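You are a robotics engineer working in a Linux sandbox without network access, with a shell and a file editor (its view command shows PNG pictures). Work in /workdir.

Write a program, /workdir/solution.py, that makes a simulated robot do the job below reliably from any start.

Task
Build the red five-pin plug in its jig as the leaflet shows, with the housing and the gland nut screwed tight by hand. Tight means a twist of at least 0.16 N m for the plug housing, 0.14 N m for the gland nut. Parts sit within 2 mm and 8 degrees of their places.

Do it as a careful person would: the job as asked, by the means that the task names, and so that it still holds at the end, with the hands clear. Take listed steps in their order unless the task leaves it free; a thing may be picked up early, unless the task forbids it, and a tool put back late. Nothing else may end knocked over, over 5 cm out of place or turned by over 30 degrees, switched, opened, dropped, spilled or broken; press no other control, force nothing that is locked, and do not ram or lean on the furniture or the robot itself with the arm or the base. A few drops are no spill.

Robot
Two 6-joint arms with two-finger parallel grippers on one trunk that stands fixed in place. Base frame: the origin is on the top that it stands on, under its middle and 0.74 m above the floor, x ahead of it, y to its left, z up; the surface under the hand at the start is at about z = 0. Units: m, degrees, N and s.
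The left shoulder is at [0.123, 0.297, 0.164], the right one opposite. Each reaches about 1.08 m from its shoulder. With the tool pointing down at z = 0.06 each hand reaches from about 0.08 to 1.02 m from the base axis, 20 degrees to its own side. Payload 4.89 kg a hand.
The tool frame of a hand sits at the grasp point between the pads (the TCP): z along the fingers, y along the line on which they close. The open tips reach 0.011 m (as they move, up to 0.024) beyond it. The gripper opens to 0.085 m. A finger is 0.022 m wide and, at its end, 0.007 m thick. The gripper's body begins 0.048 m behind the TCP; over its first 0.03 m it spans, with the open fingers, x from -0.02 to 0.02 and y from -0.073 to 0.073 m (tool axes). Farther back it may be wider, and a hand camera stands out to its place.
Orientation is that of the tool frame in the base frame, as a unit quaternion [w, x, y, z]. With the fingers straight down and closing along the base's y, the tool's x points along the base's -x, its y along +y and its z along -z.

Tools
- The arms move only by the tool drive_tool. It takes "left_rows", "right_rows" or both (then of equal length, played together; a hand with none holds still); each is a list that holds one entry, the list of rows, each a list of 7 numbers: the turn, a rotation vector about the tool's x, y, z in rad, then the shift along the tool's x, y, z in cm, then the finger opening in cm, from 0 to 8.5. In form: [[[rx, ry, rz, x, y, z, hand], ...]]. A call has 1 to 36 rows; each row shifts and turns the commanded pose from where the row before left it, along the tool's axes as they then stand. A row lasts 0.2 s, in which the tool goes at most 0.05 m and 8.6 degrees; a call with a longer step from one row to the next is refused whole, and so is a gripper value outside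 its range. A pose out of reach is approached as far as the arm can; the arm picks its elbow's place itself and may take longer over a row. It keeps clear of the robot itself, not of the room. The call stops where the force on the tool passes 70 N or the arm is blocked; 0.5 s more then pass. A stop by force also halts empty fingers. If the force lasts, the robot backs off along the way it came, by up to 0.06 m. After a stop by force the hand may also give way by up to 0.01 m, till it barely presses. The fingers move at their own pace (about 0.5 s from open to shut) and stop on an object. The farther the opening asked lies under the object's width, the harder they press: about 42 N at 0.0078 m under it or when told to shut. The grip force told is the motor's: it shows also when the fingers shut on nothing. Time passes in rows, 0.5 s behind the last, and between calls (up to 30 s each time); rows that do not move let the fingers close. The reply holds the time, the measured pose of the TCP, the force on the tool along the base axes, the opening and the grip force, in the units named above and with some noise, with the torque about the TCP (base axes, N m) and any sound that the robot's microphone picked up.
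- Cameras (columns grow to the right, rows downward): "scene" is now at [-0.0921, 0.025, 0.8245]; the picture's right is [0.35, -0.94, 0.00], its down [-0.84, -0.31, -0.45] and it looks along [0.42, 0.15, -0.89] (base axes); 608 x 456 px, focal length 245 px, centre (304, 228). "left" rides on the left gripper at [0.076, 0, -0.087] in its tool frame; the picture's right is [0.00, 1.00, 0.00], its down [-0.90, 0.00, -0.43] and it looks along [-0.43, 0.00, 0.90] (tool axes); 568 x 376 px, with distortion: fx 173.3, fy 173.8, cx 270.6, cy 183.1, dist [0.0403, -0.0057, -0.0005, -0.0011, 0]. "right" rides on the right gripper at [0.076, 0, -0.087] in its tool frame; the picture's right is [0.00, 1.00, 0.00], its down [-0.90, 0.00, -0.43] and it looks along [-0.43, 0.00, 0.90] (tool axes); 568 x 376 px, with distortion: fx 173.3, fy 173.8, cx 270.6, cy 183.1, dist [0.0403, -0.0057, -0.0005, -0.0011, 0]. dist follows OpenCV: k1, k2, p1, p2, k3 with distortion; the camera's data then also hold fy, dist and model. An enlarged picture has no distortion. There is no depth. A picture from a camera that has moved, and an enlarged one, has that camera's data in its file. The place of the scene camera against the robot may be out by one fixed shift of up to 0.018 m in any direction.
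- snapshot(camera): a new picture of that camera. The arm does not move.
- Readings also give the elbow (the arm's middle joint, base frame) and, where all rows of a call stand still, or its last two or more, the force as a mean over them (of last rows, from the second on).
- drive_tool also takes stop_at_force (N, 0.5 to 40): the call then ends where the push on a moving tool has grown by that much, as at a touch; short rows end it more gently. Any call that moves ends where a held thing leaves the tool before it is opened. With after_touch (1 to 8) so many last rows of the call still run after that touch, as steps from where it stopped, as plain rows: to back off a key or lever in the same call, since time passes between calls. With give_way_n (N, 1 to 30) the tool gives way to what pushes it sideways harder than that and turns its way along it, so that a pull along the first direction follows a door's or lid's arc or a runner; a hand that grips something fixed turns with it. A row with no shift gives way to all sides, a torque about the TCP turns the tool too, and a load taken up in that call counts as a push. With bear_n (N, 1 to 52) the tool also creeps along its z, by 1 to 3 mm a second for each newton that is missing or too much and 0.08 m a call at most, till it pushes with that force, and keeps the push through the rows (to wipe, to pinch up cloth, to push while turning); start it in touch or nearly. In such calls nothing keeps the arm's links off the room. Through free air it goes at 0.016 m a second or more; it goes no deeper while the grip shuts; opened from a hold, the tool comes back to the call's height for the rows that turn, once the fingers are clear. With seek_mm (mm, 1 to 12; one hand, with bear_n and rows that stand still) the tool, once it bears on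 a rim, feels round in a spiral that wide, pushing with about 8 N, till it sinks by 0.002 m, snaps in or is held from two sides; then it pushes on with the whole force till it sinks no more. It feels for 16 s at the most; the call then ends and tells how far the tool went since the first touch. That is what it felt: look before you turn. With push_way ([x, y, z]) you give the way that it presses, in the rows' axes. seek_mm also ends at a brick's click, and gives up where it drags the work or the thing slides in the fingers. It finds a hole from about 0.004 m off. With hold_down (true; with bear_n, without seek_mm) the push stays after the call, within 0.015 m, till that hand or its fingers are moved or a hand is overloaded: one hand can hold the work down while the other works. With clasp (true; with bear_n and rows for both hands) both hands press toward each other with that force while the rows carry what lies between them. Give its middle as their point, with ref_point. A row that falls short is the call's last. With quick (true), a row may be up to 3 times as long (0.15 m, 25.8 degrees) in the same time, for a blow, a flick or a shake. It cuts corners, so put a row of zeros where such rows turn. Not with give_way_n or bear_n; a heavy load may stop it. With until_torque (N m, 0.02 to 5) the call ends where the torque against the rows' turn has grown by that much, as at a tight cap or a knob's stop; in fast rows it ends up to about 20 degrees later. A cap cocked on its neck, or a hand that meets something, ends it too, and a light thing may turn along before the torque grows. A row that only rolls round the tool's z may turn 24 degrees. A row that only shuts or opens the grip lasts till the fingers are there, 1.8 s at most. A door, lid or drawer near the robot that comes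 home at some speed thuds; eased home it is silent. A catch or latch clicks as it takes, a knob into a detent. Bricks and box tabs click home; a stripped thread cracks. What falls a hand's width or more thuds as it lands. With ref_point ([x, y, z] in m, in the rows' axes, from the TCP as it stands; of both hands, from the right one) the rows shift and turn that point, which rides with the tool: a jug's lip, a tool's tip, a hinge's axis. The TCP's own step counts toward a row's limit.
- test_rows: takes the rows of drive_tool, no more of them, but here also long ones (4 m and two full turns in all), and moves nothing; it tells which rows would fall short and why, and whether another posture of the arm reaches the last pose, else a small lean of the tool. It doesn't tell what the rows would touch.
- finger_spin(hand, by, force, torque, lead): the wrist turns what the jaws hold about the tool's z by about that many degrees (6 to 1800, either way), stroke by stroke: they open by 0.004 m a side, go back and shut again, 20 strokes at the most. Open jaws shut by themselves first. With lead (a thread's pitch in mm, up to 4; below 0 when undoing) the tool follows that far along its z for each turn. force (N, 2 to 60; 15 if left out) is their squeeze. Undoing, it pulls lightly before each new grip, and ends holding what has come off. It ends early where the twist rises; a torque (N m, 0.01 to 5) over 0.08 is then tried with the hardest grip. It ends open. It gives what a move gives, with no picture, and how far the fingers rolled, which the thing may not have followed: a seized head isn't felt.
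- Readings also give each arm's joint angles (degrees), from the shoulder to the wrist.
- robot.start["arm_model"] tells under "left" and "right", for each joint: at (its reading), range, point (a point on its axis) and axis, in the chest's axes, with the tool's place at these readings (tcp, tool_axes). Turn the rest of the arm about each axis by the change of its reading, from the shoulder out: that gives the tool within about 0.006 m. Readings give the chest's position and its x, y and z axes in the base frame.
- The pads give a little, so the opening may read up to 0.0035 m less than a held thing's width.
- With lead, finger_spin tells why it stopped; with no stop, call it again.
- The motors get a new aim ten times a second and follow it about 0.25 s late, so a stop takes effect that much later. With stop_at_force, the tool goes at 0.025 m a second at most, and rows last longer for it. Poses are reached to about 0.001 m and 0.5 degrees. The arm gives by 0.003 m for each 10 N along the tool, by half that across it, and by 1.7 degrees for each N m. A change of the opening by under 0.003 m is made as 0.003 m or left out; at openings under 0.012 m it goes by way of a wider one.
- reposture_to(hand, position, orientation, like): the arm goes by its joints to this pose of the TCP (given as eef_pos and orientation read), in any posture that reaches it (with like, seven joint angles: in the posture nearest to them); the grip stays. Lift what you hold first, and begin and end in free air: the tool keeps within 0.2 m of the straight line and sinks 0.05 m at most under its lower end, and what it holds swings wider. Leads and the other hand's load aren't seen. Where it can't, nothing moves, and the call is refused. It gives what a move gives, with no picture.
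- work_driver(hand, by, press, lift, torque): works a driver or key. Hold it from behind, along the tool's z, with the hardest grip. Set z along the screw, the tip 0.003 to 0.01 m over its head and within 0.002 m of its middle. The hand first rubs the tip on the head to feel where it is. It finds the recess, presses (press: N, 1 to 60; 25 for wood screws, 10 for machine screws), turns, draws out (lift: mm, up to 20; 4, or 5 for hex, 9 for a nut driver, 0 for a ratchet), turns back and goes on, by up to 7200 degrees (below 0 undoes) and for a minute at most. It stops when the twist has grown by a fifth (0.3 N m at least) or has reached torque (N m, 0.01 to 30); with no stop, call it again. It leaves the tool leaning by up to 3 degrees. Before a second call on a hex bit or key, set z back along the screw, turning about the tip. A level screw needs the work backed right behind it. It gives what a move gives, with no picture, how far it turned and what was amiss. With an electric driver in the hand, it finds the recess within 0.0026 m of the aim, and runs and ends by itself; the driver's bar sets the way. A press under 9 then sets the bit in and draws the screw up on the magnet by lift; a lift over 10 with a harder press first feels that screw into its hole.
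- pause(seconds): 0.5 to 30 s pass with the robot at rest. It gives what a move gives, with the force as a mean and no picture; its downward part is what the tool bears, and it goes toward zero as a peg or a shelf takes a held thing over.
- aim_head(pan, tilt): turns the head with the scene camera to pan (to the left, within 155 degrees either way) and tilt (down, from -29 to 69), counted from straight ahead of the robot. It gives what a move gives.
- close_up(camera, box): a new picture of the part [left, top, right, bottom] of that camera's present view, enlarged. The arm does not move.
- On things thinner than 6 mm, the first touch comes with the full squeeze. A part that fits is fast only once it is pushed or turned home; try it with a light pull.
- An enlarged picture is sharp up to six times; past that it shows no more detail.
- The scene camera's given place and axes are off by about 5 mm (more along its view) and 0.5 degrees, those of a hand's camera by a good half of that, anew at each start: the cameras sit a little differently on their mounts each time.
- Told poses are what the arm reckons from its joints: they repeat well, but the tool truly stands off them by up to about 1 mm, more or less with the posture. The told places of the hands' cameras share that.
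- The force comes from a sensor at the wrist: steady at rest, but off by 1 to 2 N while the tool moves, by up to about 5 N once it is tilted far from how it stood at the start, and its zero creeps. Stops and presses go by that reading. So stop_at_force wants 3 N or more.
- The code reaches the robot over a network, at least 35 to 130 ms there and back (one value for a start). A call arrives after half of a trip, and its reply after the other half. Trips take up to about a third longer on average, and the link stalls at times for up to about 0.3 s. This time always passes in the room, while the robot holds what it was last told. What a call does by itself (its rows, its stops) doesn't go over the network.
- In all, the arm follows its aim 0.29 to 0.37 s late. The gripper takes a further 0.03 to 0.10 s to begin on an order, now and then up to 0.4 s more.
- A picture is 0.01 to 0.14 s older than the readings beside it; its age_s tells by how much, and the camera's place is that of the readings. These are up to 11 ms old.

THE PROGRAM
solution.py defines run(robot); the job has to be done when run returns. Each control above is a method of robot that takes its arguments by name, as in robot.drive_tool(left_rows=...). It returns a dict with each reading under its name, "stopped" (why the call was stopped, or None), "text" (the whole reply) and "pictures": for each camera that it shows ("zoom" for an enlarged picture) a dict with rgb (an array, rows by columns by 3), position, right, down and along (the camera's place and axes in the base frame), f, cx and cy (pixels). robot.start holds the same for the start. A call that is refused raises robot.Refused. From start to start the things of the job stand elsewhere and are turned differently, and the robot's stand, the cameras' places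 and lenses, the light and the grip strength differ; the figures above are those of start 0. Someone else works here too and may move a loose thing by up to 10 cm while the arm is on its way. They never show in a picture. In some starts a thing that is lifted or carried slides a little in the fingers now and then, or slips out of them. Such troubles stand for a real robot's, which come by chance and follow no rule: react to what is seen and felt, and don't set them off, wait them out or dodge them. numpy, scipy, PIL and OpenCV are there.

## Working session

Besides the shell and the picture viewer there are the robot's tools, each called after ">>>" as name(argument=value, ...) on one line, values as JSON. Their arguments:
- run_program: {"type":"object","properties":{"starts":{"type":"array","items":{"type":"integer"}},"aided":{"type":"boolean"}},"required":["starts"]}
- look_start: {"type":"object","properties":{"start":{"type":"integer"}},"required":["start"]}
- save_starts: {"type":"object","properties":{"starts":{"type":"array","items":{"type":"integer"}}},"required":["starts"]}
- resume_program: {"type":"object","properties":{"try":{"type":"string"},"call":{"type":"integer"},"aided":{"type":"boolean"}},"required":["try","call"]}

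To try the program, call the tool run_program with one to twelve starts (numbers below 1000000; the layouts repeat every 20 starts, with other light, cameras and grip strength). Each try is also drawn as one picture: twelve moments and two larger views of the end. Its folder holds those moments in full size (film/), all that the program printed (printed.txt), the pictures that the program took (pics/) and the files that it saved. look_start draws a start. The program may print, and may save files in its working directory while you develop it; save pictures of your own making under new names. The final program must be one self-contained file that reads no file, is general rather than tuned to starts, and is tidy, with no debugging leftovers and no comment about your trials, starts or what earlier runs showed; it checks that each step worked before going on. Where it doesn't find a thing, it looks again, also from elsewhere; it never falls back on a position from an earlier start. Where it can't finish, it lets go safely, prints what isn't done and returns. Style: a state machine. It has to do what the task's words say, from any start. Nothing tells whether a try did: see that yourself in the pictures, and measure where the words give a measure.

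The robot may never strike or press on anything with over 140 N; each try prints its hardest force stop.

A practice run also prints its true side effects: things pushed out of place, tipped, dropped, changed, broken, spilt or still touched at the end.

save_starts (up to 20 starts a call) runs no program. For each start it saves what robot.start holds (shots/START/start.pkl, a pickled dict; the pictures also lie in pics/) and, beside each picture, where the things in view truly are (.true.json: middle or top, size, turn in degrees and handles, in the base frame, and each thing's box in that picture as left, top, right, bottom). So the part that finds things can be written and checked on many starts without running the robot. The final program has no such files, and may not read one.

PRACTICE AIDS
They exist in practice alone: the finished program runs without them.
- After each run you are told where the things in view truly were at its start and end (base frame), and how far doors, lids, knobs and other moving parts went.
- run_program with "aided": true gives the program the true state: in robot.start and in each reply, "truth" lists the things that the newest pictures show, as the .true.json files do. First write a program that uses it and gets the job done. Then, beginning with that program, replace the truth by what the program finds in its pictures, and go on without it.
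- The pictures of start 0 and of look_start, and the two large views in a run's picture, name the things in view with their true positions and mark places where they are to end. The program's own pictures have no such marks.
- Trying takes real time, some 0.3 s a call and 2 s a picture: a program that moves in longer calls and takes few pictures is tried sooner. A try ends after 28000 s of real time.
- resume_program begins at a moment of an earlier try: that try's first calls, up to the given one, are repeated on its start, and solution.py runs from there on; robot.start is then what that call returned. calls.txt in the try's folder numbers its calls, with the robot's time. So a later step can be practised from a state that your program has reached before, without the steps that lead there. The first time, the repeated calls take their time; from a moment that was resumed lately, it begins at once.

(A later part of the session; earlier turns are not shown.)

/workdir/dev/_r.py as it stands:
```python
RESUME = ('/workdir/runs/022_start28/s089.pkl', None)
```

>>> run_program(starts=[8,9,10,11,12,13], aided=true)

```text
start 8: the program ran to its end; ended at 898 s after 391 calls; force stops 0; side effects: none; picture: runs/028_start8/film.png
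truly, at the start (base frame, m): plug shroud middle [0.331, 0.216, 0.031], turned -62.0 degrees; pin retainer middle [0.283, -0.194, 0.01], turned -74.0 degrees; gasket middle [0.257, 0.178, 0.007], turned -62.0 degrees; cable seal middle [0.301, -0.256, 0.013], turned -74.0 degrees; clamp ring middle [0.315, -0.306, 0.01], turned -74.0 degrees; plug housing middle [0.29, 0.291, 0.036], turned -62.0 degrees; gland nut middle [0.216, 0.255, 0.017], turned -62.0 degrees; five-pin plug leaflet middle [0.602, 0.079, 0.133], turned -92.0 degrees; housing tray middle [0.274, 0.235, 0.007], turned -62.0 degrees; gland tray middle [0.298, -0.247, 0.007], turned -74.0 degrees; scorched tier middle [0.38, -0.54, 0.021], turned -90.0 degrees; socket tier middle [0.38, -0.64, 0.021], turned -90.0 degrees
truly, at the end (base frame, m): plug shroud middle [0.298, 0.0, 0.039], turned -91.0 degrees; gasket middle [0.3, 0.0, 0.052], turned -63.0 degrees; cable seal middle [0.3, -0.001, 0.118], turned -92.0 degrees; plug housing middle [0.3, 0.0, 0.087], turned -41.0 degrees; gland nut middle [0.3, 0.0, 0.123], turned -72.0 degrees; scorched tier middle [0.38, -0.54, 0.021], turned -90.0 degrees; gland tray middle [0.298, -0.247, 0.007], turned -74.0 degrees; housing tray middle [0.274, 0.235, 0.007], turned -62.0 degrees; tower lid middle [0.275, -0.54, 0.007], turned -90.0 degrees; socket tier middle [0.38, -0.64, 0.021], turned -90.0 degrees; charger tier middle [0.275, -0.64, 0.015], turned -90.0 degrees; electric cross screwdriver middle [0.339, 0.77, 0.159], turned -90.0 degrees; way bar (green end pushed in: it drives in; red: o middle [0.334, 0.77, 0.108], slid to 0.005 (shut -0.005, open 0.005)
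truly, parts that move: way bar (green end pushed in: it drives in; red: o slides from -5 (shut) to 5 (open) mm: 5 at the start, 5 to 5 on the way, 5 at the end
thin pin: slipped out of the fingers
thin pin: slipped out of the fingers
housing: slipped out of the fingers
cable seal: slipped out of the fingers
clamp ring: slipped out of the fingers
The plug is built.
real 1663 s, pictures 78

start 9: the program ran to its end; ended at 1658 s after 618 calls; force stops 0; side effects: none; picture: runs/028_start9/film.png
truly, at the start (base frame, m): plug shroud middle [0.318, 0.169, 0.031], turned -117.0 degrees; pin retainer middle [0.338, -0.13, 0.01], turned -78.0 degrees; gasket middle [0.245, 0.208, 0.007], turned -117.0 degrees; cable seal middle [0.351, -0.194, 0.013], turned -78.0 degrees; clamp ring middle [0.362, -0.245, 0.01], turned -78.0 degrees; thick earth pin middle [0.213, -0.196, 0.038], turned -84.0 degrees; plug housing middle [0.357, 0.245, 0.036], turned -117.0 degrees; gland nut middle [0.285, 0.286, 0.017], turned -117.0 degrees; five-pin plug leaflet middle [0.59, 0.021, 0.133], turned -83.0 degrees; scorched tier middle [0.38, -0.54, 0.021], turned -90.0 degrees; tower leaflet middle [0.614, -0.78, 0.133], turned -90.0 degrees; gland tray middle [0.349, -0.184, 0.007], turned -78.0 degrees; housing tray middle [0.302, 0.226, 0.007], turned -117.0 degrees; pin holder middle [0.213, -0.196, 0.014], turned -84.0 degrees
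truly, at the end (base frame, m): plug shroud middle [0.298, 0.0, 0.039], turned -89.0 degrees; pin retainer middle [0.3, 0.0, 0.071], turned -88.0 degrees; gasket middle [0.3, 0.001, 0.052], turned -27.0 degrees; cable seal middle [0.3, 0.0, 0.118], turned -79.0 degrees; clamp ring middle [0.3, 0.0, 0.124], turned -78.0 degrees; plug housing middle [0.3, 0.0, 0.087], turned -117.0 degrees; gland nut middle [0.3, 0.0, 0.123], turned -173.0 degrees; scorched tier middle [0.38, -0.54, 0.021], turned -90.0 degrees; housing tray middle [0.302, 0.226, 0.007], turned -117.0 degrees; tower lid middle [0.275, -0.54, 0.007], turned -90.0 degrees; gland tray middle [0.35, -0.184, 0.007], turned -78.0 degrees; pin holder middle [0.213, -0.196, 0.014], turned -84.0 degrees; socket tier middle [0.38, -0.64, 0.021], turned -90.0 degrees; charger tier middle [0.275, -0.64, 0.015], turned -90.0 degrees; electric cross screwdriver middle [0.339, 0.77, 0.159], turned -90.0 degrees
shroud: slipped out of the fingers
gasket: slipped out of the fingers
earth pin: slipped out of the fingers
retainer: slipped out of the fingers
housing: slipped out of the fingers
gland nut: slipped out of the fingers
The plug is built.
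real 3034 s, pictures 127

start 10: the program ran to its end; ended at 1330 s after 508 calls; force stops 0; side effects: none; picture: runs/028_start10/film.png
truly, at the start (base frame, m): plug shroud middle [0.282, 0.185, 0.031], turned -108.0 degrees; pin retainer middle [0.391, -0.164, 0.01], turned -99.0 degrees; gasket middle [0.204, 0.212, 0.007], turned -108.0 degrees; cable seal middle [0.382, -0.228, 0.013], turned -99.0 degrees; clamp ring middle [0.374, -0.28, 0.01], turned -99.0 degrees; plug housing middle [0.308, 0.266, 0.036], turned -108.0 degrees; gland nut middle [0.231, 0.295, 0.017], turned -108.0 degrees; five-pin plug leaflet middle [0.574, 0.076, 0.133], turned -93.0 degrees; scorched tier middle [0.38, -0.54, 0.021], turned -90.0 degrees; gland tray middle [0.383, -0.218, 0.007], turned -99.0 degrees; tower lid middle [0.275, -0.54, 0.007], turned -90.0 degrees; socket tier middle [0.38, -0.64, 0.021], turned -90.0 degrees; charger tier middle [0.275, -0.64, 0.015], turned -90.0 degrees
truly, at the end (base frame, m): plug shroud middle [0.298, 0.0, 0.039], turned -90.0 degrees; pin retainer middle [0.391, -0.164, 0.01], turned -99.0 degrees; gasket middle [0.292, 0.012, 0.057], turned -117.0 degrees; cable seal middle [0.382, -0.228, 0.013], turned -99.0 degrees; clamp ring middle [0.374, -0.28, 0.01], turned -99.0 degrees; thin pin middle [0.225, -0.121, 0.038], turned -111.0 degrees; thin pin middle [0.214, -0.149, 0.038], turned -111.0 degrees; plug housing middle [0.308, 0.266, 0.036], turned -108.0 degrees; gland nut middle [0.231, 0.295, 0.017], turned -108.0 degrees; housing tray middle [0.257, 0.239, 0.007], turned -108.0 degrees; five-pin plug leaflet middle [0.574, 0.076, 0.133], turned -93.0 degrees; electric cross screwdriver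 middle [0.339, 0.77, 0.159], turned -90.0 degrees; pin holder middle [0.203, -0.177, 0.014], turned -111.0 degrees; way bar (green end pushed in: it drives in; red: o middle [0.334, 0.77, 0.108], slid to 0.005 (shut -0.005, open 0.005)
truly, parts that move: way bar (green end pushed in: it drives in; red: o slides from -5 (shut) to 5 (open) mm: 5 at the start, 5 to 5 on the way, 5 at the end
gasket: slipped out of the fingers
Stopped: too many tries to make it out. Not done: gasket, earth pin, thin pin, thin pin, thin pin, thin pin, retainer, housing, cable seal, clamp ring, gland nut.
real 2346 s, pictures 152

start 11: the program ran to its end; ended at 1655 s after 692 calls; force stops 0; side effects: none; picture: runs/028_start11/film.png
truly, at the start (base frame, m): plug shroud middle [0.245, 0.161, 0.031], turned -67.0 degrees; pin retainer middle [0.322, -0.137, 0.01], turned -96.0 degrees; gasket middle [0.169, 0.129, 0.007], turned -67.0 degrees; cable seal middle [0.315, -0.202, 0.013], turned -96.0 degrees; clamp ring middle [0.31, -0.254, 0.01], turned -96.0 degrees; plug housing middle [0.211, 0.239, 0.036], turned -67.0 degrees; gland nut middle [0.134, 0.209, 0.017], turned -67.0 degrees; five-pin plug leaflet middle [0.54, 0.049, 0.133], turned -99.0 degrees; tower leaflet middle [0.564, -0.78, 0.133], turned -90.0 degrees
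truly, at the end (base frame, m): plug shroud middle [0.248, 0.0, 0.039], turned -91.0 degrees; gasket middle [0.25, -0.001, 0.052], turned -68.0 degrees; cable seal middle [0.25, 0.0, 0.118], turned 59.0 degrees; plug housing middle [0.25, 0.0, 0.087], turned -67.0 degrees; gland nut middle [0.25, 0.0, 0.123], turned -104.0 degrees; scorched tier middle [0.33, -0.54, 0.021], turned -90.0 degrees; gland tray middle [0.316, -0.192, 0.007], turned -96.0 degrees; tower lid middle [0.225, -0.54, 0.007], turned -90.0 degrees; socket tier middle [0.33, -0.64, 0.021], turned -90.0 degrees; housing tray middle [0.191, 0.184, 0.007], turned -67.0 degrees; charger tier middle [0.225, -0.64, 0.015], turned -90.0 degrees; electric cross screwdriver middle [0.289, 0.77, 0.159], turned -90.0 degrees
shroud: slipped out of the fingers
earth pin: slipped out of the fingers
retainer: slipped out of the fingers
housing: slipped out of the fingers
cable seal: slipped out of the fingers
clamp ring: slipped out of the fingers
gland nut: slipped out of the fingers
The plug is built.
real 3198 s, pictures 123

start 12: the program ran to its end; ended at 1839 s after 892 calls; force stops 0; side effects: none; picture: runs/028_start12/film.png
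truly, at the start (base frame, m): plug shroud middle [0.336, 0.337, 0.031], turned -104.0 degrees; pin retainer middle [0.321, -0.042, 0.01], turned -94.0 degrees; cable seal middle [0.316, -0.107, 0.013], turned -94.0 degrees; clamp ring middle [0.313, -0.159, 0.01], turned -94.0 degrees; plug housing middle [0.356, 0.42, 0.036], turned -104.0 degrees; five-pin plug leaflet middle [0.534, 0.034, 0.133], turned -94.0 degrees; gland tray middle [0.317, -0.097, 0.007], turned -94.0 degrees; housing tray middle [0.307, 0.389, 0.007], turned -104.0 degrees
truly, at the end (base frame, m): plug shroud middle [0.248, 0.15, 0.039], turned -90.0 degrees; gasket middle [0.25, 0.149, 0.052], turned -175.0 degrees; cable seal middle [0.251, 0.149, 0.118], turned -106.0 degrees; plug housing middle [0.25, 0.15, 0.087], turned -104.0 degrees; gland nut middle [0.25, 0.15, 0.123], turned -11.0 degrees; scorched tier middle [0.33, -0.39, 0.021], turned -90.0 degrees; gland tray middle [0.317, -0.097, 0.007], turned -94.0 degrees; housing tray middle [0.307, 0.389, 0.007], turned -104.0 degrees; tower lid middle [0.225, -0.39, 0.007], turned -90.0 degrees; pin holder middle [0.201, -0.051, 0.014], turned -92.0 degrees; socket tier middle [0.33, -0.49, 0.021], turned -90.0 degrees; five-pin plug leaflet middle [0.534, 0.034, 0.133], turned -94.0 degrees; charger tier middle [0.225, -0.49, 0.015], turned -90.0 degrees
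shroud: slipped out of the fingers
gasket: slipped out of the fingers
thin pin: slipped out of the fingers
retainer: slipped out of the fingers
clamp ring: slipped out of the fingers
gland nut: slipped out of the fingers
The plug is built.
real 3589 s, pictures 132

start 13: the program ran to its end; ended at 1757 s after 634 calls; force stops 0; side effects: none; picture: runs/028_start13/film.png
truly, at the start (base frame, m): plug shroud middle [0.209, 0.165, 0.031], turned -77.0 degrees; pin retainer middle [0.335, -0.145, 0.01], turned -90.0 degrees; gasket middle [0.128, 0.147, 0.007], turned -77.0 degrees; cable seal middle [0.335, -0.21, 0.013], turned -90.0 degrees; clamp ring middle [0.335, -0.262, 0.01], turned -90.0 degrees; plug housing middle [0.19, 0.247, 0.036], turned -77.0 degrees; gland nut middle [0.109, 0.232, 0.017], turned -77.0 degrees; five-pin plug leaflet middle [0.525, 0.047, 0.133], turned -96.0 degrees; scorched tier middle [0.33, -0.54, 0.021], turned -90.0 degrees; gland tray middle [0.335, -0.2, 0.007], turned -90.0 degrees; socket tier middle [0.33, -0.64, 0.021], turned -90.0 degrees; tower lid middle [0.225, -0.54, 0.007], turned -90.0 degrees; pin holder middle [0.223, -0.21, 0.014], turned -78.0 degrees; charger tier middle [0.225, -0.64, 0.015], turned -90.0 degrees; tower leaflet middle [0.564, -0.78, 0.133], turned -90.0 degrees
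truly, at the end (base frame, m): plug shroud middle [0.248, 0.0, 0.039], turned -89.0 degrees; pin retainer middle [0.335, -0.145, 0.01], turned -90.0 degrees; gasket middle [0.25, 0.001, 0.052], turned -79.0 degrees; cable seal middle [0.335, -0.21, 0.013], turned -90.0 degrees; clamp ring middle [0.335, -0.262, 0.01], turned -90.0 degrees; thick earth pin middle [0.237, 0.0, 0.05], turned -90.0 degrees; thin pin middle [0.261, 0.008, 0.05], turned -68.0 degrees; thin pin middle [0.243, -0.046, 0.03], turned -47.0 degrees; thin pin middle [0.246, -0.013, 0.05], turned -68.0 degrees; thin pin middle [0.261, -0.008, 0.05], turned -27.0 degrees; plug housing middle [0.19, 0.247, 0.036], turned -77.0 degrees; gland nut middle [0.109, 0.232, 0.017], turned -77.0 degrees; scorched tier middle [0.33, -0.54, 0.021], turned -90.0 degrees; gland tray middle [0.335, -0.2, 0.007], turned -90.0 degrees; tower lid middle [0.225, -0.54, 0.007], turned -90.0 degrees; pin holder middle [0.223, -0.21, 0.014], turned -78.0 degrees
shroud: slipped out of the fingers
gasket: slipped out of the fingers
earth pin: slipped out of the fingers
thin pin: slipped out of the fingers
thin pin: slipped out of the fingers
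Stopped: too many tries to find it. Not done: thin pin, retainer, housing, cable seal, clamp ring, gland nut.
real 2979 s, pictures 161
```

```bash
cd /workdir && wc -l src/* && cat mk.sh r.sh && python3 dev/sum.py 028 | cut -c1-400 | head -120
```

```text
  136 src/a_base.py
  162 src/b_shapes.py
  343 src/c_vision.py
  156 src/d_arm.py
  118 src/e_bench.py
  651 src/f_job.py
 1566 total
#!/bin/sh
cd /workdir; cat src/[a-f]_*.py > final.py; if [ "$1" = final ]; then cp final.py solution.py; else cat final.py dev/hook.py $1 > solution.py; fi; python3 -m py_compile solution.py && wc -l final.py
#!/bin/sh
# r.sh RUN CALL [state] [extra.py]: build for resume
cd /workdir; st=None; [ -n "$3" ] && [ "$3" != - ] && st="'$3'"
printf "RESUME = ('/workdir/runs/$1/s%03d.pkl', $st)\n" $2 > dev/_r.py; ./mk.sh "dev/_r.py $4"
028_start8 thin pin:sapXvsseRcXsseRclirv | housing:sapXsseapclirwv | cable seal:sapXsse(15)a(15)pclirv | clamp ring:sapXsseapclirv | gland nut:sa(15)pclirwv | The plug is built.
028_start9 shroud:sapXssssssssssseRDssassassapclirv | gasket:sapXvsseRDsseapclirv | earth pin:sapXsseRsseRsseRsseRsseRDsseRclirv | retainer:ssssapXvsseRDsseapclirv | housing:sapXvwv | gland nut:sapXsseapclirwv | The plug is built.
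028_start10 gasket:sapXvssessesssssesessesssssesssssessesessesssssessessessesssssssessesesessesssssessessessesssesssssessesesessesessssseG Stopped: too many tries to make it out. Not done: gasket, earth pin, thin pin, thin pin
028_start11 shroud:sapXsseRsseRsseRDsse!B!RDssapclirv | earth pin:sapXsseRclirv | retainer:sapXvsseRDsse!B!apclirv | housing:sa(15)pXvwv | cable seal:sapXvsseapclirv | clamp ring:sapXvsse(30)a(30)pclirv | gland nut:sa(15)pXvsse!B!seRDsseRDsseRDsse!B!apclirwv | The plug is built.
028_start12 shroud:sapXsseRDsseRDsseRsseRDssapclirv | gasket:sa(30)pXvsseapclirv | thin pin:sapXvsseRDsseRclirv | thin pin:ssssssapclirv | retainer:sapXsseRDsseapclirv | clamp ring:sapXsseRDsseRDsseRDsse(30)a(30)pclirv | gland nut:sa(15)pXsseRDsseRDsseapclirwv | The plug is built.
028_start13 shroud:sapXvsse!B!RDsseRDssapclirv | gasket:sapXsseapclirvPv | earth pin:sapXvsseRclirv | thin pin:sapXv | thin pin:sssssapclirv | thin pin:sapXvssassesapclirv | thin pin:ssssssssessesssssesssssessssessesssssesssssessssessssssessssassessesssssssesssG Stopped: too many tries to find it. Not done: thin pin, retainer, housing, cable seal, 
```

```bash
cd /workdir && cat src/f_job.py
```

```text
# ---------------------------------------------------------------- the steps


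@dataclass
class Step:
    """One step of the leaflet. Heights count from the jig's floor to the part's foot."""

    shape: Shape
    base: Shape             # what it is put on
    seat: float             # its height when fitted
    caught: float           # below this height it may be let go
    tips: float             # how far above its foot the fingertips hold it
    width: float            # between the pads
    squeeze: float = 0.0    # the opening asked for
    aside: float = 0.0      # from its axis to the middle of the grip
    leans: tuple = (0, 15, 30, 45)
    hole: int = None        # of the shroud
    lead: float = 0.0       # of its thread
    twist: float = 0.0      # N m, to which it is tightened

    def grasp(self, spin, pitch, side=1):
        """The hand's pose in the part's frame; a leaning hand holds it near the pads' lower corner."""
        along = np.clip(pitch / 4, -7, 7)
        height = self.tips + (11 - abs(along)) * abs(np.sin(np.radians(pitch)))
        return (turn(z=spin) @ shift(0, side * self.aside, height) @ turn(y=pitch)
                @ shift(-along, 0, finger_reach(self.width)) @ FINGERS_DOWN)

    def grips(self, pitch):
        """Hand poses in the part's frame that hold it on its waist with some point of the pads, the firmest first."""
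        low, high = self.shape.waist
        heights = dict.fromkeys([(low + high) / 2, max((low + high) / 2, high - 5)])
        return [shift(0, side * self.aside, height) @ turn(y=pitch) @ shift(-along, 0, finger_reach(self.width) - depth) @ FINGERS_DOWN
                for along, depth in ((0, 10), (5, 6), (-5, 6), (0, 3), (8.5, 2.5), (-8.5, 2.5))
                for height in heights for side in ((1, -1) if self.aside else (1,))]


STEPS = [
    Step(SHROUD, JIG, seat=0, caught=2, tips=28, width=56),
    Step(GASKET, SHROUD, seat=37, caught=54.5, tips=1, width=4.2, aside=26, leans=(0, 30, 45)),
    Step(EARTH_PIN, SHROUD, seat=4, caught=38, tips=59, width=11, hole=0),
    *(Step(THIN_PIN, SHROUD, seat=4, caught=38, tips=59, width=8.6, hole=hole) for hole in (2, 3, 1, 4)),
    Step(RETAINER, SHROUD, seat=53, caught=56, tips=3.5, width=45),
    Step(HOUSING, SHROUD, seat=43, caught=52, tips=18, width=56.8, lead=3, twist=0.3),
    Step(SEAL, HOUSING, seat=97, caught=100, tips=10.5, width=20.5, squeeze=17),
    Step(RING, HOUSING, seat=106, caught=109, tips=4.5, width=26.6),
    Step(NUT, HOUSING, seat=98, caught=107, tips=8, width=36.7, lead=2, twist=0.26),
]

# ---------------------------------------------------------------- the job


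class Job:
    """The state machine: each state is a method that returns the next one."""

    HIGH = 380.0
    CARRY = 85.0
    HEADINGS = range(-105, 106, 15)

    def __init__(self, robot):
        self.robot = robot
        self.left, self.right = self.arms = [Arm(robot, side) for side in ("left", "right")]
        self.arm = None
        self.bench = Bench()
        self.jig = None
        self.todo = list(STEPS)
        self.fitted = []
        self.target = self.choice = self.grasp = None
        self.held = self.place = None
        self.begin_step()

    def begin_step(self):
        self.tries, self.tight = {}, False
        self.last_seen, self.fallen, self.viewpoints, self.leads = None, False, [], []

    def run(self):
        state = self.raise_hands
        try:
            while state:
                state = state()
        except (Trouble, self.robot.Refused) as trouble:
            self.give_up(trouble)

    # -------- helpers

    @property
    def step(self):
        return self.todo[0]

    def count(self, what, most):
        """Counts a try within the present step, and gives up after too many."""
        self.tries[what] = self.tries.get(what, 0) + 1
        if self.tries[what] > most:
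            raise Trouble(f"too many tries to {what}")
        return self.tries[what]

    def assembly(self, arm):
        """The jig and the fitted parts as (shape, pose), where this arm sees them."""
        jig = self.jig if arm.jig is None else arm.jig
        return [(JIG, jig)] + [(shape, jig @ frame) for shape, frame in self.fitted]

    def assembly_top(self, arm):
        return max(frame[2, 3] + shape.height for shape, frame in self.assembly(arm))

    def seat(self, arm):
        """Where the present part belongs."""
        step = self.step
        base = [frame for shape, frame in self.assembly(arm) if shape is step.base][0]
        place = HOLE_SPOTS[step.hole] if step.hole is not None else (0, 0)
        return at_height(base @ shift(*place), arm.jig[2, 3] + step.seat)

    def obstacles(self, arm):
        return np.vstack([self.bench.obstacles(), *(apply(frame, shape.shell) for shape, frame in self.assembly(arm))])

    def arms_for(self, point):
        return self.arms if point[1] > self.jig[1, 3] + 90 else self.arms[::-1]

    def use(self, arm):
        """Makes this the working arm, and takes the other one out of its way."""
        if self.arm not in (arm, None):
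            self.park(self.arm)
        self.arm = arm

    def park(self, arm):
        self.travel(arm, pointing_down(340, self.jig[1, 3] + arm.sign * 380, 330))

    def way(self, arm, start, end, held=None):
        """Up, across and down from one pose to another, clear of all that stands on the bench."""
        floor = max(self.CARRY, self.assembly_top(arm) + 12)
        load = np.zeros((1, 3)) if held is None else apply(held, self.step.shape.shell)
        frames = [between(start, end, share) for share in np.linspace(0, 1, 11)]
        hang = max(frame[2, 3] - min(lowest(frame, 12), apply(frame, load)[:, 2].min()) for frame in frames)
        height = max(start[2, 3], end[2, 3], floor + hang)
        if any(arm.room(at_height(frame, height), arm.gap, self.bench.leaflet) <= 0 for frame in frames[1:-1]):
            height = max(height, self.HIGH)
        return [*arm.way_round(at_height(start, height), at_height(end, height)), end]

    def travel(self, arm, target, opening=None):
        if apart(arm.aim, target) < 15 and abs(arm.yaw - heading(target)) < 10:
            return arm.move(target, opening=opening)
        return arm.move(*self.way(arm, arm.aim, target, self.held), opening=opening)

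    def view_of(self, arm, point, size, height, ahead=50.0, spin=0.0):
        """Takes a picture of a point from the first viewpoint that is free and in reach."""
        self.use(arm)
        obstacles = self.obstacles(arm)
        for yaw, pitch in product((0, -40, 40, -80, 80), (0, 15, 30, 45)):
            tool = standing(*point, spin + yaw) @ turn(y=pitch) @ shift(ahead, 0, height) @ FINGERS_DOWN
            beyond_shoulder = np.linalg.norm(origin(tool @ CAMERA)[:2] - arm.foot) > 215
            if abs(spin + yaw) < 115 and beyond_shoulder and clearance(tool, 85, obstacles) > 10 \
                    and arm.can_reach(self.way(arm, arm.aim, tool)) and self.travel(arm, tool, opening=85):
                return arm.look(point, size)
        return None

    def missing_shapes(self):
        return list(dict.fromkeys(step.shape for step in self.todo))

    def best_sighting(self):
        return next((sighting for sighting in self.bench.loose if sighting.shape is self.step.shape), None)

    # -------- getting ready

    def raise_hands(self):
        for arm in self.arms:
            arm.move(pointing_down(*origin(arm.aim)[:2], self.HIGH), opening=85)
        for arm in self.arms[::-1] if self.left.aim[1, 3] < 200 else self.arms:
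            if not arm.move(pointing_down(340, arm.sign * 380, self.HIGH)):
                raise Trouble("an arm is blocked")
        return self.find_jig

    def find_jig(self):
        for arm, x, y in ((self.right, 260, 50), (self.right, 260, -150), (self.left, 260, 250), (self.left, 340, 50)):
            arm.move(pointing_down(x + 40, y, self.HIGH))
            view = arm.look([x, y, 0], 400)
            self.bench.record(view)
            for _, frame in spot(view, JIG, shift(z=JIG.FLOOR), 0.7)[:4]:
                frame, support = measure(view, JIG, frame, 6.0)
                if support > 0.5:
                    self.jig, self.arm = frame, arm
                    self.park(self.left if arm is self.right else self.right)
                    return self.calibrate_cameras
            arm.move(pointing_down(340, arm.sign * 380, self.HIGH))
        raise Trouble("the jig is not to be seen")

    def calibrate_cameras(self):
        """Finds for each camera how it sits on its mount, and where its arm has the jig."""
        self.count("calibrate the cameras", 4)
        arm = next(arm for arm in (self.arm, *self.arms) if arm.jig is None)
        self.use(arm)
        middle, views = origin(self.jig), []
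        self.travel(arm, pointing_down(*middle[:2], 130), opening=85)
        for yaw, ahead, pitch in ((0, 0, 0), (70, 0, 0), (70, 55, 0), (-70, 55, 0), (-70, 0, 0), (0, 0, 30)):
            tool = standing(*middle[:2], 95, yaw) @ shift(ahead) @ turn(y=pitch) @ FINGERS_DOWN
            if arm.can_reach([tool]) and arm.move(tool, settle=2):
                views.append(arm.look(middle + 6 * UP, 125))
        if len(views) >= 4:
            mount, jig, misfit = calibrate(views, self.jig)
            if misfit < 0.25:
                arm.mount, arm.jig = mount, best_turn(views[0], JIG, jig, JIG.SECTOR)
                self.jig = arm.jig
                for point in self.tiles(arm):
                    self.take_stock(point, 300)
        return self.calibrate_cameras if any(arm.jig is None for arm in self.arms) else self.search

    def tiles(self, arm):
        """The middles of the pictures that cover an arm's side of the station."""
        x, y, _ = origin(self.jig)
        return [np.array([x + ahead, y + (260 if arm is self.left else -170), 0]) for ahead in (110, -90)]

    def take_stock(self, point, size, spin=0.0):
        view = self.view_of(self.arms_for(point)[0], point, size, min(size + 10, 340), spin=spin)
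        if view:
            self.bench.survey(view, self.missing_shapes(), self.jig)
        return view

    # -------- fetching a part

    def plan_search(self):
        """Where to look: where the part was last, among the parts like it, and all over the station."""
        attempt = self.count("find it", 12)
        views = [(point, 300) for arm in self.arms for point in self.tiles(arm)]
        alike = [origin(frame) for _, shape, frame in self.bench.loose if shape.colour == self.step.shape.colour == BRASS]
        if alike:
            views.insert(0, (np.median(alike, axis=0) + 50 * UP, 130))
        if self.last_seen is not None:
            views = [(self.last_seen, 330)] + sorted(views, key=lambda view: np.linalg.norm(view[0] - self.last_seen))
        return [(*view, (0, 60, -60)[(attempt - 1) % 3]) for view in views]

    def search(self):
        """Looks for the present part, a picture at a time; after one round also for one that has fallen over."""
        if self.leads:
            return self.examine
        if self.best_sighting():
            self.viewpoints = []
            return self.approach
        self.viewpoints = self.viewpoints or self.plan_search()
        view = self.take_stock(*self.viewpoints.pop(0))
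        if view and self.fallen:
            self.leads = self.bench.leads(view, self.step.shape, self.assembly(self.arm))
        self.fallen = self.fallen or not (self.viewpoints or self.best_sighting())
        return self.search

    def placings(self, arm, held):
        """Hand poses that put the held part on its seat, the easiest first."""
        seat = self.seat(arm)
        tool = seat @ inverse(held)
        spins = [0] if self.step.shape.keyed else [yaw - heading(tool) for yaw in self.HEADINGS]
        tools = [seat @ turn(z=spin) @ inverse(held) for spin in spins]
        obstacles = np.vstack([self.bench.obstacles(), self.bench.ground(origin(seat), self.jig)])
        return self.roomiest(arm, tools, obstacles)

    def roomiest(self, arm, tools, obstacles):
        """Those of the hand poses that are free, the easiest first."""
        tools = [tool for tool in tools if abs(heading(tool)) < 115]
        rooms = [min(arm.room(tool, self.step.width + 14, obstacles), 20) for tool in tools]
        order = np.argsort([abs(heading(tool)) - 10 * room for tool, room in zip(tools, rooms)])
        return [tools[index] for index in order if rooms[index] > 0]

    def hover(self, tool, frame):
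        """A pose above a grasp from which the part is seen well."""
        return at_height(tool, max(tool[2, 3] + 30, frame[2, 3] + self.step.shape.height + 50, self.CARRY + 15))

    def plan(self, sighting):
        """Chooses the arm, and returns the grasp in reach that has the most room and leans least."""
        step, frame = self.step, sighting.frame
        obstacles = self.obstacles(self.arm)
        obstacles = obstacles[np.linalg.norm(obstacles - origin(frame), axis=1) < 90 + 2 * obstacles[:, 2]]
        options = []
        for yaw, pitch, side in product(self.HEADINGS, step.leans, (1, -1) if step.aside else (1,)):
            grasp = step.grasp(yaw - bearing(frame[:3, 0]), pitch, side)
            room = clearance(frame @ grasp, step.width + 14, obstacles)
            last = heading(self.seat(self.arm) @ grasp) if step.shape.keyed else 0
            if room > 0.5 and abs(last) < 110:
                cost = 15 * max(0, 5 - room) + pitch + (abs(yaw) + abs(last)) / 8 + max(abs(yaw), abs(last)) / 20
                for rank, arm in enumerate(self.arms_for(origin(frame))):
                    choice = (arm.side, yaw, pitch, side)
                    options.append((cost + 70 * rank + 12 * self.tries.get(choice, 0), choice, arm, grasp))
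        for _, self.choice, arm, grasp in sorted(options, key=lambda option: option[0]):
            tool, held = frame @ grasp, inverse(grasp)
            if np.linalg.norm((tool @ [0, 0, -240, 1])[:2] - arm.foot) < 200:
                continue
            hover = self.hover(tool, frame)
            spare = shift(*(8 * unit(arm.foot - origin(tool)[:2])), -3) @ tool
            for place in self.placings(arm, held)[:1]:
                self.use(arm)
                if arm.can_reach([*self.way(arm, arm.aim, hover), spare, *self.way(arm, tool, place, held)]):
                    return grasp
        return None

    def approach(self):
        """Goes above the part and looks at it, until it is found where the plan had it."""
        self.count("get at it", 20)
        self.target = target = self.best_sighting()
        self.last_seen = origin(at_height(target.frame, 0))
        self.grasp = self.plan(target)
        if self.grasp is None:
            return self.doubt()
        arm, shape = self.arm, target.shape
        if not self.travel(arm, self.hover(target.frame @ self.grasp, target.frame), opening=85):
            return self.approach
        view = arm.look(apply(target.frame, shape.plain.middle), max(2 * shape.radius, shape.height, 45) + 35)
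< truncated lines 301-376 >
... views = [view for view in views if view]
        found = fit_fallen(views, shape, point, self.assembly(arm)) if len(views) > 1 else Sighting(0, shape, None)
        if found.score < 1.5:
            return self.search
        middle = shift(*apply(found.frame, shape.middle))
        self.bench.loose = [other for other in self.bench.loose if apart(other.frame, middle) > other.shape.radius]
        self.target, self.leads, self.viewpoints = found, [], []
        floor = self.bench.floor_height(shape, found.frame)
        if tilt(found.frame) < 6 and abs(found.frame[2, 3] - floor) < 3 and apart(found.frame, self.jig) > 45:
            upright = Sighting(3, shape, measure(views[-1], shape, standing(*origin(middle)[:2], floor), 2.0)[0])
            if self.plan(upright) is not None:
                self.bench.loose.insert(0, upright)
                return self.approach
        return self.retrieve

    def rescues(self, frame):
        """Grasps for a part in any attitude, each with the tilt at which it can be set down: the best first."""
        step, shape = self.step, self.step.shape
        obstacles = np.vstack([self.obstacles(self.arm), self.bench.ground(origin(frame), self.jig)])
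        floor = apply(frame, np.vstack([circle(shape.radius, height)[0] for height in shape.waist]))[:, 2].min()
        options = []
        for spin, pitch in product(range(0, 360, 15), range(-180, 180, 10)):
            hand = frame @ turn(z=spin) @ turn(y=pitch) @ FINGERS_DOWN
            roll, lean = abs(np.degrees(np.arcsin(hand[2, 1]))), 180 - tilt(hand)
            if roll > 32 or lean > 76 or abs(heading(hand)) > 112:
                continue
            for (rank, grip), arm in product(enumerate(step.grips(pitch)), self.arms):
                tool = frame @ turn(z=spin) @ grip
                slopes = [slope for slope in (0, shape.side, -shape.side, 180) if abs(wrap(pitch + slope)) < 76 and (
                    lowest(shape.resting(slope) @ grip, step.width) > -1.5 or isinstance(shape, Pin) and not slope)]
                room = arm.room(tool, step.width + 9, obstacles) if slopes and lowest(tool, step.width) > floor + 0.5 else 0
                choice = (arm.side, round(heading(tool) / 40), round(pitch / 40), round(spin / 20))
                cost = (15 * max(0, 5 - room) + lean ** 2 / 150 + roll + abs(heading(tool)) / 10 + 3 * rank
                        + 15 * self.arms_for(origin(frame)).index(arm) + 30 * self.tries.get(choice, 0))
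                options += [(cost + wrap(pitch + slope) ** 2 / 150 + abs(slope), choice, arm, tool, grip, slope)
                            for slope in slopes if room > 0.5]
        return [option[1:] for option in sorted(options, key=lambda option: option[0])]

    def resting_places(self, arm, grip, slope):
        """Hand poses that set the part down on free mat, where one that lies can be stood up from. Pins go to their seat."""
        step, shape = self.step, self.step.shape
        if isinstance(shape, Pin) and not slope:
            return self.placings(arm, inverse(grip))[:4]
        standing_up = [turn(z=90 - 90 * sign) @ step.grips(12.5 - sign * slope / 2)[0] for sign in (1, -1)]
        places = []
        for point in self.bench.free_spots(self.jig):
            obstacles = np.vstack([self.obstacles(arm), self.bench.ground(point, self.jig)])
            frames = [standing(*point, yaw) @ shape.resting(slope) for yaw in range(-90, 91, 30)]
            frames = [frame for frame in frames if slope in (0, 180) or self.roomiest(arm, frame @ standing_up, obstacles)]
            places += self.roomiest(arm, [frame @ grip for frame in frames], obstacles)[:1]
        return sorted(places, key=lambda tool: apart(tool, self.jig) - min(np.linalg.norm(origin(tool)[:2] - arm.foot), 400))[:4]

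    def retrieve(self):
        """Takes the fallen part with a leaning hand, so that turning the hand sets it upright, or nearer to that."""
        self.count("retrieve it", 10)
        shape, axis = self.step.shape, self.target.frame[:3, 2]
        middle = apply(self.target.frame, shape.middle)
        frame = standing(*middle, bearing(axis)) @ turn(y=tilt(self.target.frame)) @ shift(*-shape.middle)
        frame = shift(z=max(0, self.bench.floor_height(shape, shift(*middle)) - apply(frame, shape.points)[:, 2].min())) @ frame
        tried = set()
        for self.choice, arm, tool, grip, slope in self.rescues(frame):
            if (self.choice, slope) in tried:
                continue
            tried.add((self.choice, slope))
            above = shift(*(shape.radius + 25) * unit(UP - tool[2, 1] * tool[:3, 1])) @ tool
            self.use(arm)
            way_in = [*self.way(arm, arm.aim, above), tool]
            places = self.resting_places(arm, grip, slope) if arm.can_reach(way_in) else []
            place = next((place for place in places if arm.can_reach(way_in + self.way(arm, tool, place, inverse(grip)))), None)
            if place is None:
                continue
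            if not (self.travel(arm, above, opening=85) and self.take(tool, above, 9, 1.0)):
                break
            self.held = inverse(arm.tool) @ tool @ inverse(grip)
            if isinstance(shape, Pin) and not slope:
                return self.carry
            self.place = place
            return self.set_down
        self.let_go_at(middle)
        return self.search

    def set_down(self):
        """Sets the held part down at the place chosen for that, or else where it came from, and lets go."""
        arm, step, place = self.arm, self.step, self.place
        above = shift(z=45 if isinstance(step.shape, Pin) else 12) @ place
        arm.move(*self.way(arm, arm.aim, above, self.held), settle=2)
        if not self.holds():
            return self.lost
        arm.feel(origin(place) - 3 * UP - origin(arm.aim), 4, step=2)
        point = apply(arm.tool @ self.held, step.shape.middle)
        arm.grip(step.width + 14)
        arm.move(shift(z=step.shape.radius + 40) @ arm.aim)
        self.let_go_at(point)
        return self.search

    # -------- fitting it

    def carry(self):
        """Brings the part above its seat."""
        self.count("carry it", 20)
        arm = self.arm
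        lift = max(self.assembly_top(arm) + 20, self.CARRY) - self.seat(arm)[2, 3]
        ways = ([*self.way(arm, arm.aim, shift(z=lift) @ tool, self.held), tool] for tool in self.placings(arm, self.held))
        way = next((way for way in ways if arm.can_reach(way)), None)
        if way is None:
            return self.set_down
        arrived = arm.move(*way[:-1], settle=2)
        if not self.holds():
            return self.lost
        return self.line_up if arrived else self.carry

    def line_up(self):
        """Measures how the part sits in the fingers."""
        arm, step, shape = self.arm, self.step, self.step.shape
        view = arm.look(apply(arm.tool @ self.held, shape.middle), max(2 * shape.radius, 0.8 * shape.height) + 25)
        frame, pads = view.tool @ self.held, view.tool @ shift(z=finger_reach(step.width) - 4)
        fits = [fit_pose([view], shape, frame, freedom + [4 * shape.keyed], pivot=pads, tries=4000)
                for freedom in ([2, 1, 3, 1.5, 3], [6, 1.5, 9, 3, 14])]
        frame, support = fits[int(fits[1][1] > fits[0][1] + 0.03)]
        self.held = inverse(view.tool) @ frame
        return self.insert

    def foot_height(self):
        return (self.arm.tool @ self.held)[2, 3] - self.arm.jig[2, 3]

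    def insert(self):
        """Lowers the part until it touches, and tells by its height whether it went in."""
        attempt = self.count("fit it", 12)
        arm, step, hover = self.arm, self.step, self.arm.aim
        tool = min(self.placings(arm, self.held), key=lambda tool: abs(heading(tool) - arm.yaw), default=None)
        if tool is None or attempt % 6 == 0:
            return self.set_down
        if attempt > 2:
            tool = shift(*apply(turn(z=137 * attempt), [0.9, 0, 0])) @ tool
        entry = self.assembly_top(arm) + 4 - self.seat(arm)[2, 3]
        arm.move(shift(z=entry + 8) @ tool, step=10, settle=0)
        arm.move_exactly(shift(z=entry) @ tool, step=10, settle=0)
        depth = entry + 3
        if step.hole is not None:
            tips = apply(arm.aim, [(x, 0, finger_reach(step.width)) for x in (-11, 11)])
            depth = min(depth, tips[:, 2].min() - self.assembly_top(arm) - 2.5)
        touched = arm.feel(-depth * UP, 4, step=2.5)
        if touched and self.holds() and self.foot_height() > step.caught and not step.aside:
            arm.seek(2 if attempt < 3 else 4, 8)
        if not self.holds():
            return self.lost
        if self.foot_height() < step.caught:
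            return self.release
        arm.move(at_height(arm.aim, hover[2, 3]), settle=2)
        return self.line_up if self.holds() else self.lost

    def release(self):
        arm, step = self.arm, self.step
        if step.aside:
            arm.move(shift(z=1) @ arm.aim, settle=0)
        arm.grip(step.width + (9 if step.aside else 13))
        self.held = None
        if step.lead and tilt(arm.aim) > 177:
            return self.screw
        self.withdraw()
        return self.screw if step.lead else self.inspect

    def top_with_part(self):
        return max(self.seat(self.arm)[2, 3] + self.step.shape.height, self.assembly_top(self.arm))

    def withdraw(self):
        arm = self.arm
        arm.move(at_height(arm.aim, max(arm.aim[2, 3] + 10, self.top_with_part() + 45)), settle=0)

    def get_round(self):
        """Brings the upright, open hand round the part on its thread."""
        arm, step = self.arm, self.step
        x, y, z = origin(self.seat(arm))
        tool = pointing_down(x, y, z + 6 + step.tips + finger_reach(step.width), np.clip(arm.yaw, -105, 105))
        arm.move_exactly(at_height(tool, max(arm.aim[2, 3], tool[2, 3])), opening=step.width + 13, settle=0)
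        if arm.aim[2, 3] > tool[2, 3] + 3 and arm.feel(origin(tool) - origin(arm.aim), 6, step=4):
            raise Trouble("the fingers do not get round it")

    def screw(self):
        """Turns the part home by hand, until the wrist feels that it is tight."""
        self.count("tighten it", 4)
        arm, step = self.arm, self.step
        self.get_round()
        self.tight = arm.spin(1500, step.lead, step.twist) or arm.spin(400, step.lead, step.twist)
        self.withdraw()
        return self.inspect

    def unscrew(self):
        """Takes a part that went tight too soon off its thread, to start it anew."""
        self.count("start its thread", 2)
        arm, step = self.arm, self.step
        self.get_round()
        self.held = inverse(step.grasp(0, 0))
        arm.spin(-1200, -step.lead, 3 * step.twist)
        arm.grip(step.squeeze)
        self.tight = False
        return self.carry

    def find_on_seat(self, view):
        """How the present part lies on its seat, level or cocked: its pose and the share of its edges found."""
        shape, seat, assembly = self.step.shape, self.seat(self.arm), self.assembly(self.arm)
        guesses = [(seat, 1.5, 1.5), (seat, 8, 6)]
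        if not isinstance(shape, Pin):
            guesses += [(shift(z=7) @ seat @ turn(x, y), 4, 6) for x, y, _ in circle(12, 0, 8)[0]]
        fits = [fit_pose([view], shape, guess, [1.5, 1.5, rise, lean, lean, 4 * shape.keyed], assembly)
                for guess, rise, lean in guesses]
        colours = [0 if isinstance(shape, Pin) else match_colours(view, shape, frame)[0] for frame, _ in fits]
        return fits[np.argmax([support + 0.5 * colour - 0.005 * tilt(frame) for (frame, support), colour in zip(fits, colours)])]

    def inspect(self):
        """Looks whether the part sits where it belongs, from a second side if in doubt."""
        self.count("see it seated", 20)
        arm, step = self.arm, self.step
        shape, seat = step.shape, self.seat(arm)
        middle = apply(seat, UP * shape.height * 0.7)
        yaw, self.target = np.clip(arm.yaw, -60, 60), Sighting(0, shape, seat)
        for yaw in (yaw, yaw - np.copysign(60, yaw)):
            self.travel(arm, pointing_down(*middle[:2], self.top_with_part() + 45, yaw), opening=85)
            view = arm.look(middle, max(2 * shape.radius, 30) + 30)
            frame, support = self.find_on_seat(view)
            seated = -2 < frame[2, 3] - seat[2, 3] < 2.4 and tilt(frame) < 4 and apart(frame, seat) < 2.5
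            if support > 0.52 and seated and (self.tight or not step.lead):
                frame, _ = fit_pose([view], shape, seat, [1.5, 1.5, 0, 0, 0, 4 * shape.keyed], self.assembly(arm))
                return self.next_step(inverse(arm.jig) @ frame)
            if support > max(0.52, self.target.score) and frame[2, 3] > seat[2, 3] - 2:
                self.target = Sighting(support, shape, frame)
        if not self.target.score:
            self.let_go_at(origin(seat))
            return self.search
        if self.tight:
            return self.unscrew
        if step.lead:
            return self.screw if tilt(self.target.frame) < 8 else self.doubt()
        return self.press if self.count("press it home", 9) % 4 else self.doubt()

    def press(self):
        """Presses the high side of a part down with one finger of the open hand, first on top, then at its rim."""
        arm, shape, opening = self.arm, self.step.shape, 70.0
        seat, high = self.seat(arm), bearing(-self.target.frame[:3, 2])
        outward = apply(turn(z=high), [1, 0, 0])
        for inset in (7.0, 2.5):
            tip = origin(seat) + (shape.radius - inset - opening / 2) * outward + shape.height * UP
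            tool = pointing_down(*tip + finger_reach(opening) * UP, wrap(2 * high - 180) / 2)
            above = at_height(tool, self.top_with_part() + finger_reach(opening) + 10)
            arm.move(at_height(above, arm.aim[2, 3]), opening=opening)
            arm.move_exactly(above)
            arm.feel(origin(tool) - UP - origin(arm.aim), 5, step=2.5)
            arm.move(shift(*3 * outward + UP) @ arm.aim, shift(*3 * outward) @ above)
        return self.inspect

    def next_step(self, place):
        print(f"{self.step.shape.name}: fitted")
        self.fitted.append((self.todo.pop(0).shape, place))
        self.begin_step()
        return self.search if self.todo else self.finish

    # -------- ending

    def finish(self):
        self.park(self.arm)
        print("The plug is built.")

    def give_up(self, trouble):
        """Puts down what is held, takes the hand away and tells what is left to do."""
        try:
            if self.held is not None:
                self.set_down()
            if self.arm:
                self.arm.move(at_height(self.arm.aim, self.HIGH), opening=85)
        except self.robot.Refused as refusal:
            print(f"The hand could not be taken away: {refusal}")
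        print(f"Stopped: {trouble}. Not done: {', '.join(step.shape.name for step in self.todo)}.")


def run(robot):
    Job(robot).run()
```

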